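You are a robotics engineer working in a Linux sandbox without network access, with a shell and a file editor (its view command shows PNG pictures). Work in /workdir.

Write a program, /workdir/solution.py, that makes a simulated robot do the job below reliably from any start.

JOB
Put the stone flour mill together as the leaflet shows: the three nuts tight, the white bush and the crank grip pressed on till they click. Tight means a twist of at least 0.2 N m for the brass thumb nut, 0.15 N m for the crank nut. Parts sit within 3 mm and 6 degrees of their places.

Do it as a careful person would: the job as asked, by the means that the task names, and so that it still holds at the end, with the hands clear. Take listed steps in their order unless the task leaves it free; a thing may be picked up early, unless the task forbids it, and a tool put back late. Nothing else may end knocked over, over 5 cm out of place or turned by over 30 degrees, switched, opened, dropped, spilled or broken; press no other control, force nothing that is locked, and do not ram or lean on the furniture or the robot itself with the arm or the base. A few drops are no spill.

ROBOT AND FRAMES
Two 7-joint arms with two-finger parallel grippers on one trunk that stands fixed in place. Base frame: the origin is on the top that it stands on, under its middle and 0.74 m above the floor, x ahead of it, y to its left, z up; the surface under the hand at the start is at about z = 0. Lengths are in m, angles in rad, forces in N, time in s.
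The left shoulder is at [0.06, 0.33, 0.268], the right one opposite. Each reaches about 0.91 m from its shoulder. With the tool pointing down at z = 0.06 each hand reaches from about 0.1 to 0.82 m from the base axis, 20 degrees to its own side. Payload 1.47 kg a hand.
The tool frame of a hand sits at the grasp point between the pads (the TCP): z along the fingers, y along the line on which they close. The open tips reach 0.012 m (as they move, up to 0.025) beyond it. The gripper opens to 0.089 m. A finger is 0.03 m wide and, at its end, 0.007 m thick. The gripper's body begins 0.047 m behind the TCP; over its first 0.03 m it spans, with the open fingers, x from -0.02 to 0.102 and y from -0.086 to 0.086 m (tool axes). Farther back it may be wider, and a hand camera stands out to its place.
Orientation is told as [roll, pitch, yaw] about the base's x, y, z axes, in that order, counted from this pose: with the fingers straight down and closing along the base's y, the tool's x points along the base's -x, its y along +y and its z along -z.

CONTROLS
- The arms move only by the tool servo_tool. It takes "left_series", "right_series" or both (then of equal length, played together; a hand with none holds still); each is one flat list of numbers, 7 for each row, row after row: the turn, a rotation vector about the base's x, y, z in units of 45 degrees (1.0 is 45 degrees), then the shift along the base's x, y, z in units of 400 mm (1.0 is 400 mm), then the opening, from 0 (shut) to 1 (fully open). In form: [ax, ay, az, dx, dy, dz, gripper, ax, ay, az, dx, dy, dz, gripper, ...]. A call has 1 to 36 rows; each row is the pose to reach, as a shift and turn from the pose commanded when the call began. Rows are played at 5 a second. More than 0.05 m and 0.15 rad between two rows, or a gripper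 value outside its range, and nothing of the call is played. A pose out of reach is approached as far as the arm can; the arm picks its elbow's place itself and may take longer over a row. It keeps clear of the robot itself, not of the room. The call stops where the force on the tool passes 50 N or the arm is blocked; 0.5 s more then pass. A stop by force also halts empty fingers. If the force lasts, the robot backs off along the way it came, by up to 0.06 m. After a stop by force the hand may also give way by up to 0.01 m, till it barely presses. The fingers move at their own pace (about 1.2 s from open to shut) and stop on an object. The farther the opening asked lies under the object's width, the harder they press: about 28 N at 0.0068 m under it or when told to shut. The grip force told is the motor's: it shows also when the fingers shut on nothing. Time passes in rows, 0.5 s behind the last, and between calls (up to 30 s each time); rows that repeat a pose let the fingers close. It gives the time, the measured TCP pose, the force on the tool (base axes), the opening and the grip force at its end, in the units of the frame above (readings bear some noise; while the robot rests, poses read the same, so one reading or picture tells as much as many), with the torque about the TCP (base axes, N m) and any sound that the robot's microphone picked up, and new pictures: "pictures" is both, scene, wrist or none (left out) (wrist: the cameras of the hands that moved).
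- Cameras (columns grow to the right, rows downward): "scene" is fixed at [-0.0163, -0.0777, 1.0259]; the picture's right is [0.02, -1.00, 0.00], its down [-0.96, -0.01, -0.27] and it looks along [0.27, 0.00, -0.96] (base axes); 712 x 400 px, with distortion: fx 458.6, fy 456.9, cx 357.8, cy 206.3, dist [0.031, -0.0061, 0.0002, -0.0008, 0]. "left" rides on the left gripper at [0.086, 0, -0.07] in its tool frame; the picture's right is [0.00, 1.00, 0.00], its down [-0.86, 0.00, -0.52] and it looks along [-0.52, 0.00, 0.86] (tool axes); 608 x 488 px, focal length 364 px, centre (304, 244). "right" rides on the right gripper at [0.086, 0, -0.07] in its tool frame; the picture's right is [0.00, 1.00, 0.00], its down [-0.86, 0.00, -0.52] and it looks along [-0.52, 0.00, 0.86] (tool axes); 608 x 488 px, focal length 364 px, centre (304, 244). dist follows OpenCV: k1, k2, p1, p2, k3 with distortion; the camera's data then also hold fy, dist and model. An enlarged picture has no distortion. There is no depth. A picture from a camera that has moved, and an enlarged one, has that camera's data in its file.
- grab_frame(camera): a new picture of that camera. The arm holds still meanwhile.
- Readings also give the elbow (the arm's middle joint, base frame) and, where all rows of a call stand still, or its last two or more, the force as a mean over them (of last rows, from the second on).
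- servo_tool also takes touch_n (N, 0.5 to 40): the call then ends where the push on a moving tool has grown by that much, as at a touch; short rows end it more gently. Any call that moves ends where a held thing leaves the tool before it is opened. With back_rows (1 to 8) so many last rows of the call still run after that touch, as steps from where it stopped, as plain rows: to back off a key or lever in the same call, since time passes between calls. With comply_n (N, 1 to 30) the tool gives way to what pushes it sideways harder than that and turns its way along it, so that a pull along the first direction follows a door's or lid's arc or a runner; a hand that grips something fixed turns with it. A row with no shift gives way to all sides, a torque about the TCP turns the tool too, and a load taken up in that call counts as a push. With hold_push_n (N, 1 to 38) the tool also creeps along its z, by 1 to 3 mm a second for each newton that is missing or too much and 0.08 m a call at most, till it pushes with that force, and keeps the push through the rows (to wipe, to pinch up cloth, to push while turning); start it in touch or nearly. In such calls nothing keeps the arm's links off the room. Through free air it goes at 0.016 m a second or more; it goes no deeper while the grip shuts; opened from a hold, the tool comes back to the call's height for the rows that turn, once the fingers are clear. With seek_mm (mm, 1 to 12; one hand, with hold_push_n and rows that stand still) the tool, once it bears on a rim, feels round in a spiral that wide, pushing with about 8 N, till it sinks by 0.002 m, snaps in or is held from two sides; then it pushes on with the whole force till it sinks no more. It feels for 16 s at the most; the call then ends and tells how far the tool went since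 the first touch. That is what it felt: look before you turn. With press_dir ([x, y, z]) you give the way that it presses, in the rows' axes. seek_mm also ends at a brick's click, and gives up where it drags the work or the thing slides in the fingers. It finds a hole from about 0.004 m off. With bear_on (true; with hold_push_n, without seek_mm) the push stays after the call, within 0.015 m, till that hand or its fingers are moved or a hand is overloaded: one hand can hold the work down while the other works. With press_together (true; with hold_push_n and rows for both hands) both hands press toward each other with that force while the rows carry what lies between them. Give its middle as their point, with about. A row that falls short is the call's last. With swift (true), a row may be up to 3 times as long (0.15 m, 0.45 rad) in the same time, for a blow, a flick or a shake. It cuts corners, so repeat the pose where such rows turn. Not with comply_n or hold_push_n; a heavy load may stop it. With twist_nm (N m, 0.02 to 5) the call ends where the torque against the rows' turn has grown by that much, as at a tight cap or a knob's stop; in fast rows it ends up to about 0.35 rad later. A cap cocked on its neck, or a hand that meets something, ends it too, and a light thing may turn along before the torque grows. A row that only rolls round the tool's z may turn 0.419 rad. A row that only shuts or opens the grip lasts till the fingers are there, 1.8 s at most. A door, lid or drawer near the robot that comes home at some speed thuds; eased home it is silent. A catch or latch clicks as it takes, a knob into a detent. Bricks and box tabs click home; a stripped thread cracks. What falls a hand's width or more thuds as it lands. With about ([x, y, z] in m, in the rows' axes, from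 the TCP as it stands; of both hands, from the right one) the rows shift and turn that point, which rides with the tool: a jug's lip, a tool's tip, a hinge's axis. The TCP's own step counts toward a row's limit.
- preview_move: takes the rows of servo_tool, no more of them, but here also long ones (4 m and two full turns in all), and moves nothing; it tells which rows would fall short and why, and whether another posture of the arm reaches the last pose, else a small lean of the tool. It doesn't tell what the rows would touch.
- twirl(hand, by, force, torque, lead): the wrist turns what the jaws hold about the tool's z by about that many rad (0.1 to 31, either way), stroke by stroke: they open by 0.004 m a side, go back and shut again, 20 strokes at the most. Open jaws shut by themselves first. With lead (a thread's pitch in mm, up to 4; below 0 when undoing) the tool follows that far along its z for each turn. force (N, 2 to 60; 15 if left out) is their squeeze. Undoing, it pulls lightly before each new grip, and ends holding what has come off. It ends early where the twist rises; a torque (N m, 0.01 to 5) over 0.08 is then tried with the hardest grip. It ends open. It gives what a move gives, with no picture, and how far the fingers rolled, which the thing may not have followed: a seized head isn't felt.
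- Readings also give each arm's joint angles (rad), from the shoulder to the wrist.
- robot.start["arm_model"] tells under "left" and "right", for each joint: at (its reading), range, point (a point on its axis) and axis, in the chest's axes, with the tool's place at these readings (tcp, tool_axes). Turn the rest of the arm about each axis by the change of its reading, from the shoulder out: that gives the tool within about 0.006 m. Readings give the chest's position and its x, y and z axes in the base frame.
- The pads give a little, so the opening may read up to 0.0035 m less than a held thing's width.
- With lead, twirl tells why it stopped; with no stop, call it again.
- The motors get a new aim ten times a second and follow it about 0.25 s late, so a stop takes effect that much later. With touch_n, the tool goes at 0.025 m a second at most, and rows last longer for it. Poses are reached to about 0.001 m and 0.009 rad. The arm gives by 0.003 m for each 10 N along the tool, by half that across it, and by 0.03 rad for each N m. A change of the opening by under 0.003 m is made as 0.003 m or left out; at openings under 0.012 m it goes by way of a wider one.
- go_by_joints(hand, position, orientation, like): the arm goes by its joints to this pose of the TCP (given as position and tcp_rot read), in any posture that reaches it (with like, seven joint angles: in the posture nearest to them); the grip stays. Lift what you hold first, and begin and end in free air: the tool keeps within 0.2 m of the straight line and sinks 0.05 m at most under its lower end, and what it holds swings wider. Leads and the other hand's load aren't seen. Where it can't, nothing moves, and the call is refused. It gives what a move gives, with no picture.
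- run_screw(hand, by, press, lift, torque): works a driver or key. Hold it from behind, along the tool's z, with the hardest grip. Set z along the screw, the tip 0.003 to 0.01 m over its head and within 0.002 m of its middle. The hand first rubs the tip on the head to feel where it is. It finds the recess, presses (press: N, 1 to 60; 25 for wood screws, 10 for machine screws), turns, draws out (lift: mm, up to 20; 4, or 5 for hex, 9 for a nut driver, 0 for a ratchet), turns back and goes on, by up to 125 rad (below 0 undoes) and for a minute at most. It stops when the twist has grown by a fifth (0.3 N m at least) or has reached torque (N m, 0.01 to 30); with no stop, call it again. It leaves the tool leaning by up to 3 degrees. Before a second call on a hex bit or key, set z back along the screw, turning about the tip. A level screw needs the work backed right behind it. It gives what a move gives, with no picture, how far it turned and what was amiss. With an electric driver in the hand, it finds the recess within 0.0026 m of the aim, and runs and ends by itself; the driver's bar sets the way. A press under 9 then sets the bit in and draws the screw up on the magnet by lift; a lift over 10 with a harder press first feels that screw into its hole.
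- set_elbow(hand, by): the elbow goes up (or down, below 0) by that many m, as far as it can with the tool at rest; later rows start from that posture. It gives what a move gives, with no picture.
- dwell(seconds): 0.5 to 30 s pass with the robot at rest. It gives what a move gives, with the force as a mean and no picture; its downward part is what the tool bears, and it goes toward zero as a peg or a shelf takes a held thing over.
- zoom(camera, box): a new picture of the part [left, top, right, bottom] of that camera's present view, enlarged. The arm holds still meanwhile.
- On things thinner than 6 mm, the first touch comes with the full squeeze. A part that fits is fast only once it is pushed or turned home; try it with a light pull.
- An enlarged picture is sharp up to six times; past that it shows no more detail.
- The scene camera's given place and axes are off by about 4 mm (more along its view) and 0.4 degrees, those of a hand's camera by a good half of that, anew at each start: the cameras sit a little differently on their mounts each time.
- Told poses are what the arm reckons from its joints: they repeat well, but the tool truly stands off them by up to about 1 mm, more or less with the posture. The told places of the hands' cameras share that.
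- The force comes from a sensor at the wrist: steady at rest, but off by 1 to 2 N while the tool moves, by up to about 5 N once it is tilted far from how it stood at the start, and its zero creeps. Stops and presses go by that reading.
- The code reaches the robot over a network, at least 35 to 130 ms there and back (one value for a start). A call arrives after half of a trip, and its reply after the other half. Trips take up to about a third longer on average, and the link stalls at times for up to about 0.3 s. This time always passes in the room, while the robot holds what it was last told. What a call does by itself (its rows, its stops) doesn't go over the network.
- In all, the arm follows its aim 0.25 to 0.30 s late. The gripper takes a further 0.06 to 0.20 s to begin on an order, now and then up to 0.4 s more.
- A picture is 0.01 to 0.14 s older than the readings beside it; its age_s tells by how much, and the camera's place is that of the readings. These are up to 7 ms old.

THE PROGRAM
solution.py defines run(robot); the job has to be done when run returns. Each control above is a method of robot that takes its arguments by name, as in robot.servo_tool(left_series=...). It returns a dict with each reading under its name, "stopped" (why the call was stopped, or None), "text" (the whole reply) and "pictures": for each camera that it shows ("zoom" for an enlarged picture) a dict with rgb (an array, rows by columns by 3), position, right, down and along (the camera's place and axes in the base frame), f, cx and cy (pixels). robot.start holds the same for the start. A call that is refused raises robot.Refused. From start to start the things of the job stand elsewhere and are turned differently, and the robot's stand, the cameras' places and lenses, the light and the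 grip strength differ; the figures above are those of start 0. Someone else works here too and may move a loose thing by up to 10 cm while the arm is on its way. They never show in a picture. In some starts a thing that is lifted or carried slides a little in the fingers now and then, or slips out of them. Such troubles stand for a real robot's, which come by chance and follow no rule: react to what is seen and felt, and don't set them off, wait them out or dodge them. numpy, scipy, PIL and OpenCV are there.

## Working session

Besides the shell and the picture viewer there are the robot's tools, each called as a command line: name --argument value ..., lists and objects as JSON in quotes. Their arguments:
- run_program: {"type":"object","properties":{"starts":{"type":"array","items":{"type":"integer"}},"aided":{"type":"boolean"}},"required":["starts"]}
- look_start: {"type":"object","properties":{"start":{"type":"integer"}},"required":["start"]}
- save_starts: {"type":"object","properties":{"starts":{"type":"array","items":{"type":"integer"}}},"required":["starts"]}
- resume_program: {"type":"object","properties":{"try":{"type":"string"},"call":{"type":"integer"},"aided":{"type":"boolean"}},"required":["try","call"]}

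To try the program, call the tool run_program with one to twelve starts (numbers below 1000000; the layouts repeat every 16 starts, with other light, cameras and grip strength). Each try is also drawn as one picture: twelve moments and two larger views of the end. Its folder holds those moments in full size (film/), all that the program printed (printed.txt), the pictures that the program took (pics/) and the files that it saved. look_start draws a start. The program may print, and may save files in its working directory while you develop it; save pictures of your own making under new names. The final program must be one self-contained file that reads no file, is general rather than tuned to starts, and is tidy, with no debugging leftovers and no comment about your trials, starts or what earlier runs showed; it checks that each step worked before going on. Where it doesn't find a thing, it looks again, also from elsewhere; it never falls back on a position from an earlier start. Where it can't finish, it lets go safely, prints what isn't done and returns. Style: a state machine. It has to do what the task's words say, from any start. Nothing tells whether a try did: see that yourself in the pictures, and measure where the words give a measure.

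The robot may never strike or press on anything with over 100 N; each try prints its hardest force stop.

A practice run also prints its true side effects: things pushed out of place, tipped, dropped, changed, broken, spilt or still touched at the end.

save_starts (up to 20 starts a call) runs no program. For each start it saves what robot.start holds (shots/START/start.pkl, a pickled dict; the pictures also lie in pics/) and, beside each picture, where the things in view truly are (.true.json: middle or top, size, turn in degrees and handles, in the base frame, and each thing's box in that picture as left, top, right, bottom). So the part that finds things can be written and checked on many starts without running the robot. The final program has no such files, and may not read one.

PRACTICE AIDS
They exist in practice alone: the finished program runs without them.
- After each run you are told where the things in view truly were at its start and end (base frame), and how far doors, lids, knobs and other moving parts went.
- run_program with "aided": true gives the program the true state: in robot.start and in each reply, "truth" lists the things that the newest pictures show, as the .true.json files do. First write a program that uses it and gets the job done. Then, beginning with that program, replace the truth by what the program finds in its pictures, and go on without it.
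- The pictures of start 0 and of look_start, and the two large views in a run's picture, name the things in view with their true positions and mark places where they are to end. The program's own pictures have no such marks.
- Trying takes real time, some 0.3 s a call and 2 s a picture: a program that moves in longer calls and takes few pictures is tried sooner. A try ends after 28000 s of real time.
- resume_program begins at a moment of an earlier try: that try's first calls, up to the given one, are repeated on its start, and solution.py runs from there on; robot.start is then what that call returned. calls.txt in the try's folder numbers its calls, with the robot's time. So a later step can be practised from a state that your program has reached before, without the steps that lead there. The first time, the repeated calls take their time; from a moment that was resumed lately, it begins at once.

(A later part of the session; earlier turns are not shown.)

```bash
cd /workdir && cmp solution.py work/old/solution_045.py && echo same && python -m py_compile solution.py && echo compiles && wc -l solution.py && grep -n -E "open\(|imwrite|np\.save|pickle|truth" solution.py | head; ls -d runs/045_*; for s in 173 179; do echo "== $s"; tail -n 12 runs/045_start$s/printed.txt; done
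```

```text
same
compiles
2841 solution.py
runs/045_start139
runs/045_start140
runs/045_start168
runs/045_start169
runs/045_start173
runs/045_start174
runs/045_start175
runs/045_start176
runs/045_start177
runs/045_start179
runs/045_start181
runs/045_start182
== 173
brass nut: tight
hopper: in place
shaft: in place
lid: in place
bush: in place
bush: clicked home
crank: in place
washer: in place
crank nut: in place
crank nut: tight
crank grip: in place
crank grip: clicked home
== 179
brass nut: tight
hopper: in place
shaft: in place
lid: in place
bush: in place
bush: clicked home
crank: in place
washer: in place
crank nut: in place
crank nut: tight
crank grip: in place
crank grip: clicked home
```

View /workdir/runs/045_start173/film.png

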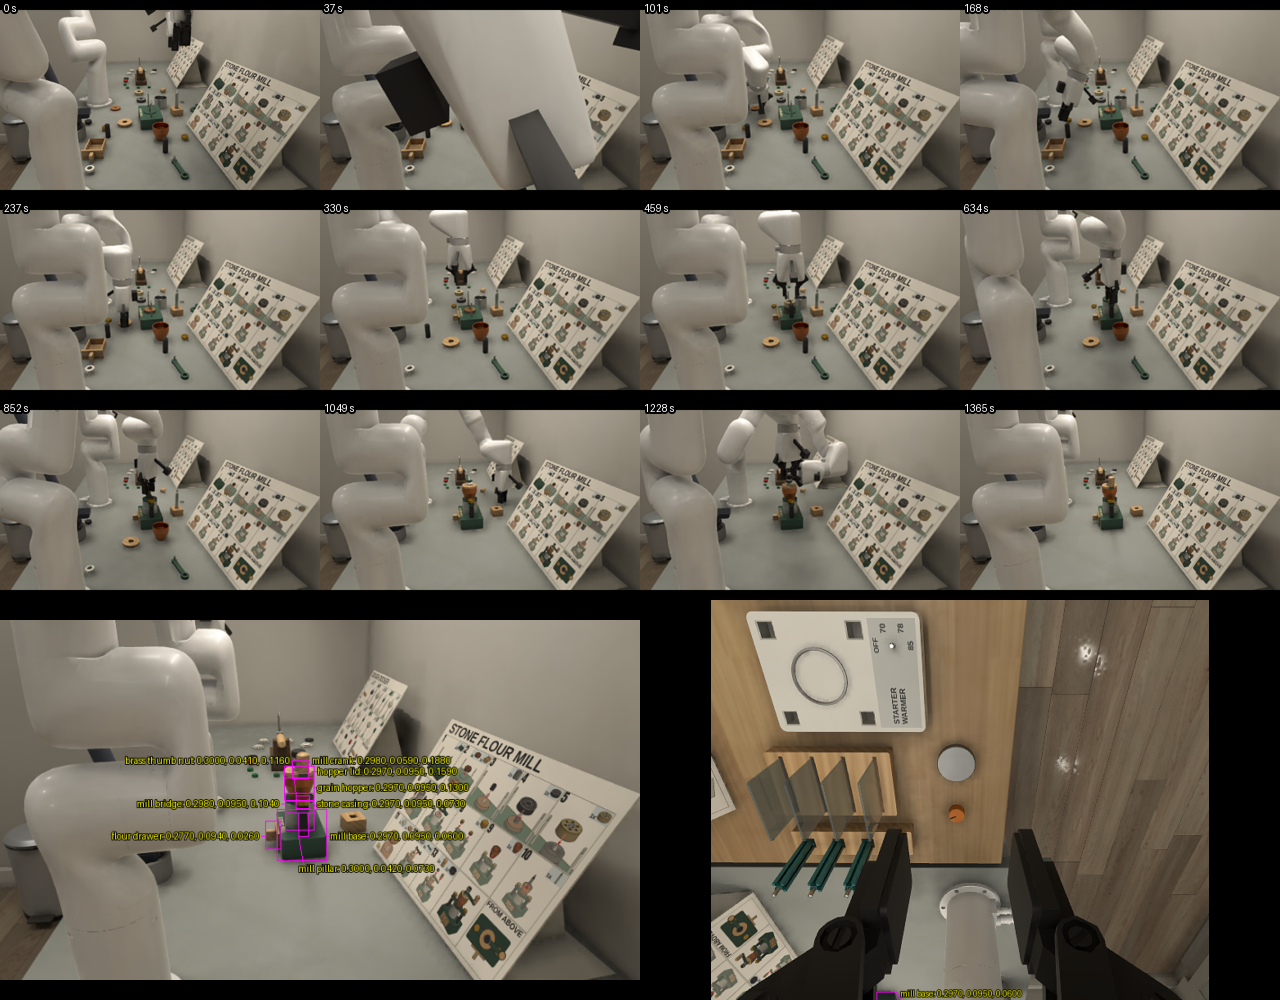

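View /workdir/runs/045_start179/film.png

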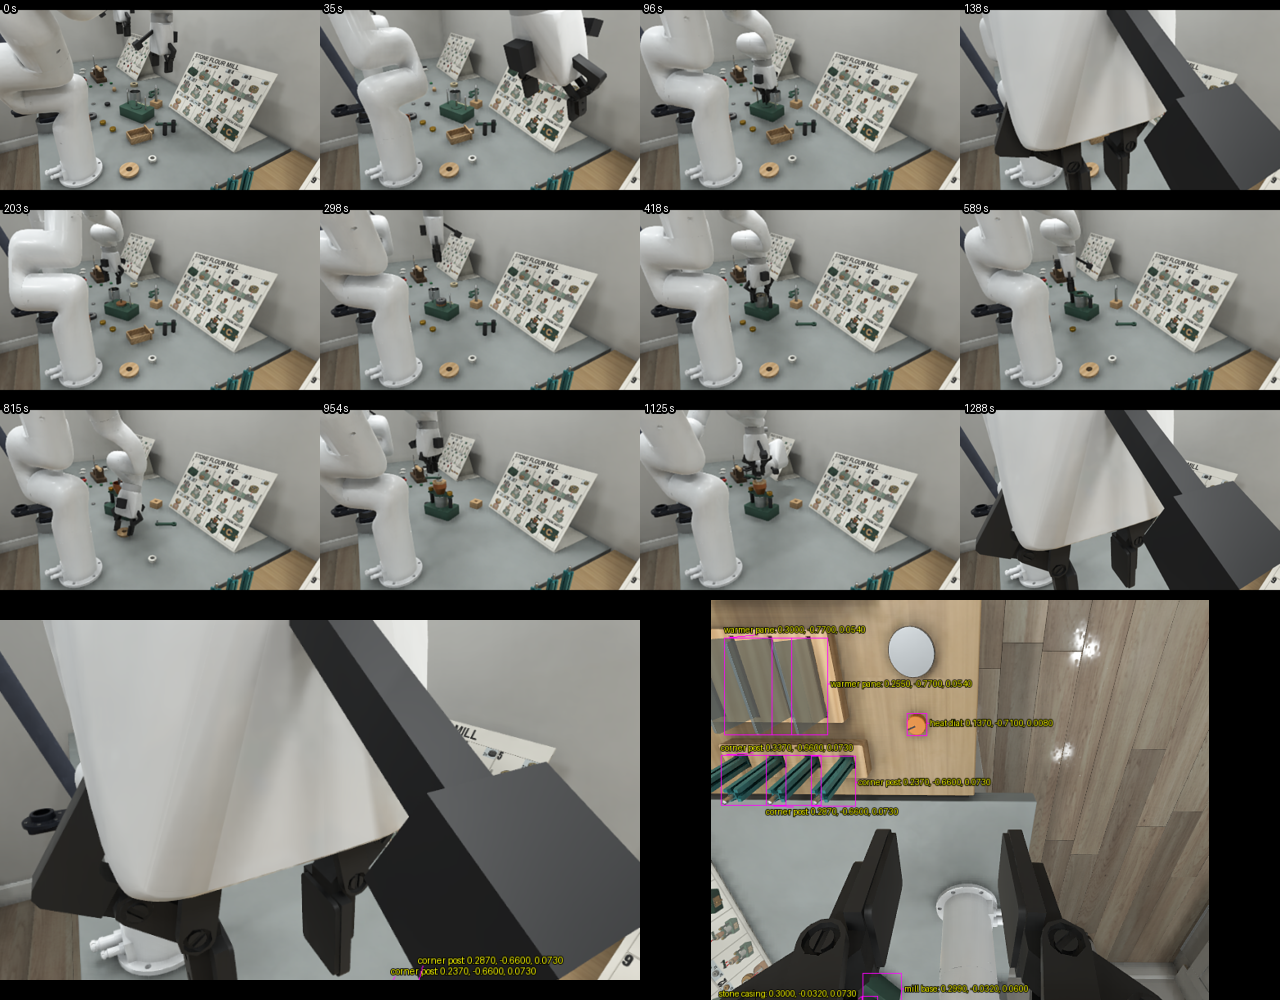

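```bash
cd /workdir && for s in 173 179; do echo "== $s"; ls runs/045_start$s; ls runs/045_start$s/pics/*.png | tail -n 6; tail -n 14 runs/045_start$s/calls.txt | cut -c1-170; done
python - <<'E'
import glob, cv2, numpy as np
rows=[]
for s in (173,179):
    fs=sorted(glob.glob(f'/workdir/runs/045_start{s}/pics/*.png'), key=lambda p:int(p.split('/')[-1].split('_')[0]))[-3:]
    ims=[]
    for f in fs:
        im=cv2.imread(f); im=cv2.resize(im,(608,488))
        cv2.putText(im,f'{s} '+f.split('/')[-1],(8,22),cv2.FONT_HERSHEY_SIMPLEX,0.7,(0,255,255),2)
        ims.append(im)
    rows.append(np.hstack(ims))
cv2.imwrite('/workdir/work/end_check.png',np.vstack(rows))
E
```

```text
== 173
calls.txt
film
film.png
pics
printed.txt
solution.py
runs/045_start173/pics/750_zoom.png
runs/045_start173/pics/752_zoom.png
runs/045_start173/pics/754_zoom.png
runs/045_start173/pics/756_zoom.png
runs/045_start173/pics/763_zoom.png
runs/045_start173/pics/764_zoom.png
695 1336.8 s servo_tool
696 1336.9 s zoom
697 1339.5 s servo_tool
698 1339.5 s zoom
699 1342.0 s servo_tool
700 1344.9 s servo_tool
701 1346.3 s servo_tool
702 1354.1 s servo_tool
703 1356.3 s servo_tool
704 1358.9 s go_by_joints
705 1359.0 s zoom
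706 1359.4 s zoom
707 1362.4 s go_by_joints
708 1364.6 s go_by_joints
== 179
calls.txt
film
film.png
pics
printed.txt
solution.py
runs/045_start179/pics/706_zoom.png
runs/045_start179/pics/708_zoom.png
runs/045_start179/pics/710_zoom.png
runs/045_start179/pics/712_zoom.png
runs/045_start179/pics/719_zoom.png
runs/045_start179/pics/720_zoom.png
653 1269.0 s servo_tool
654 1269.1 s zoom
655 1271.5 s servo_tool
656 1271.6 s zoom
657 1273.4 s servo_tool
658 1276.2 s servo_tool
659 1277.6 s servo_tool
660 1279.4 s servo_tool
661 1281.6 s servo_tool
662 1282.8 s servo_tool
663 1282.8 s zoom
664 1283.1 s zoom
665 1285.7 s go_by_joints
666 1287.9 s go_by_joints
```

View /workdir/work/end_check.png

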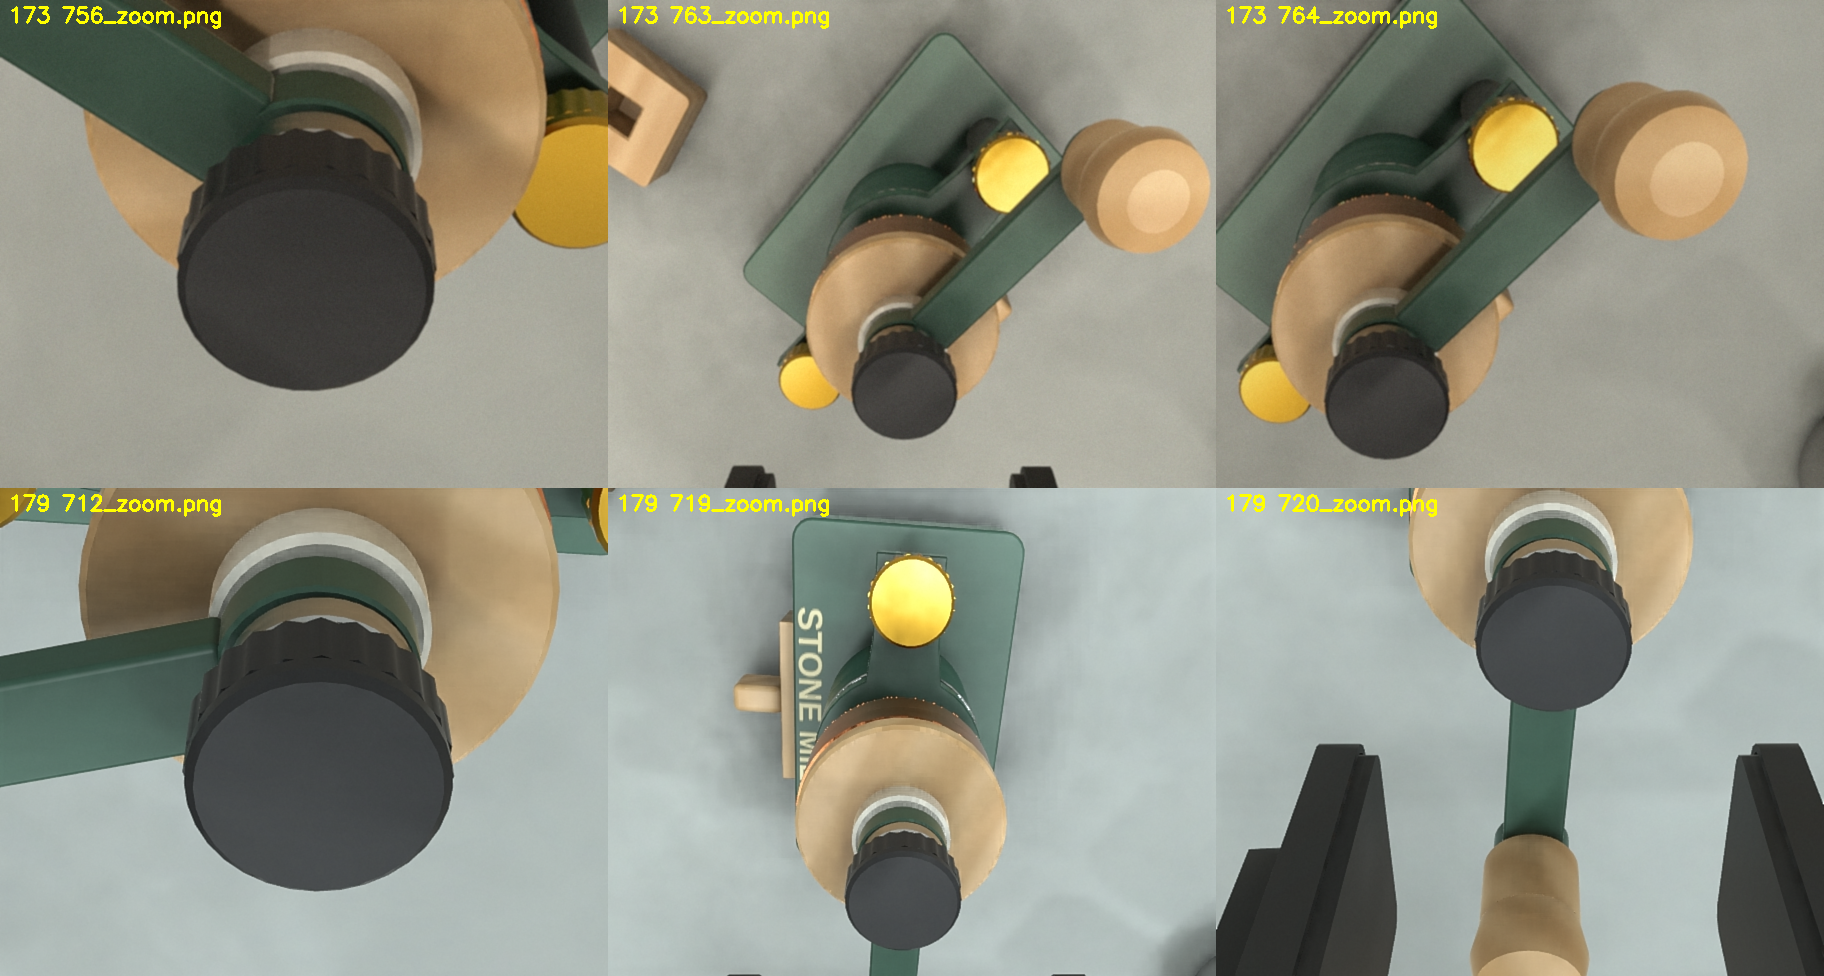

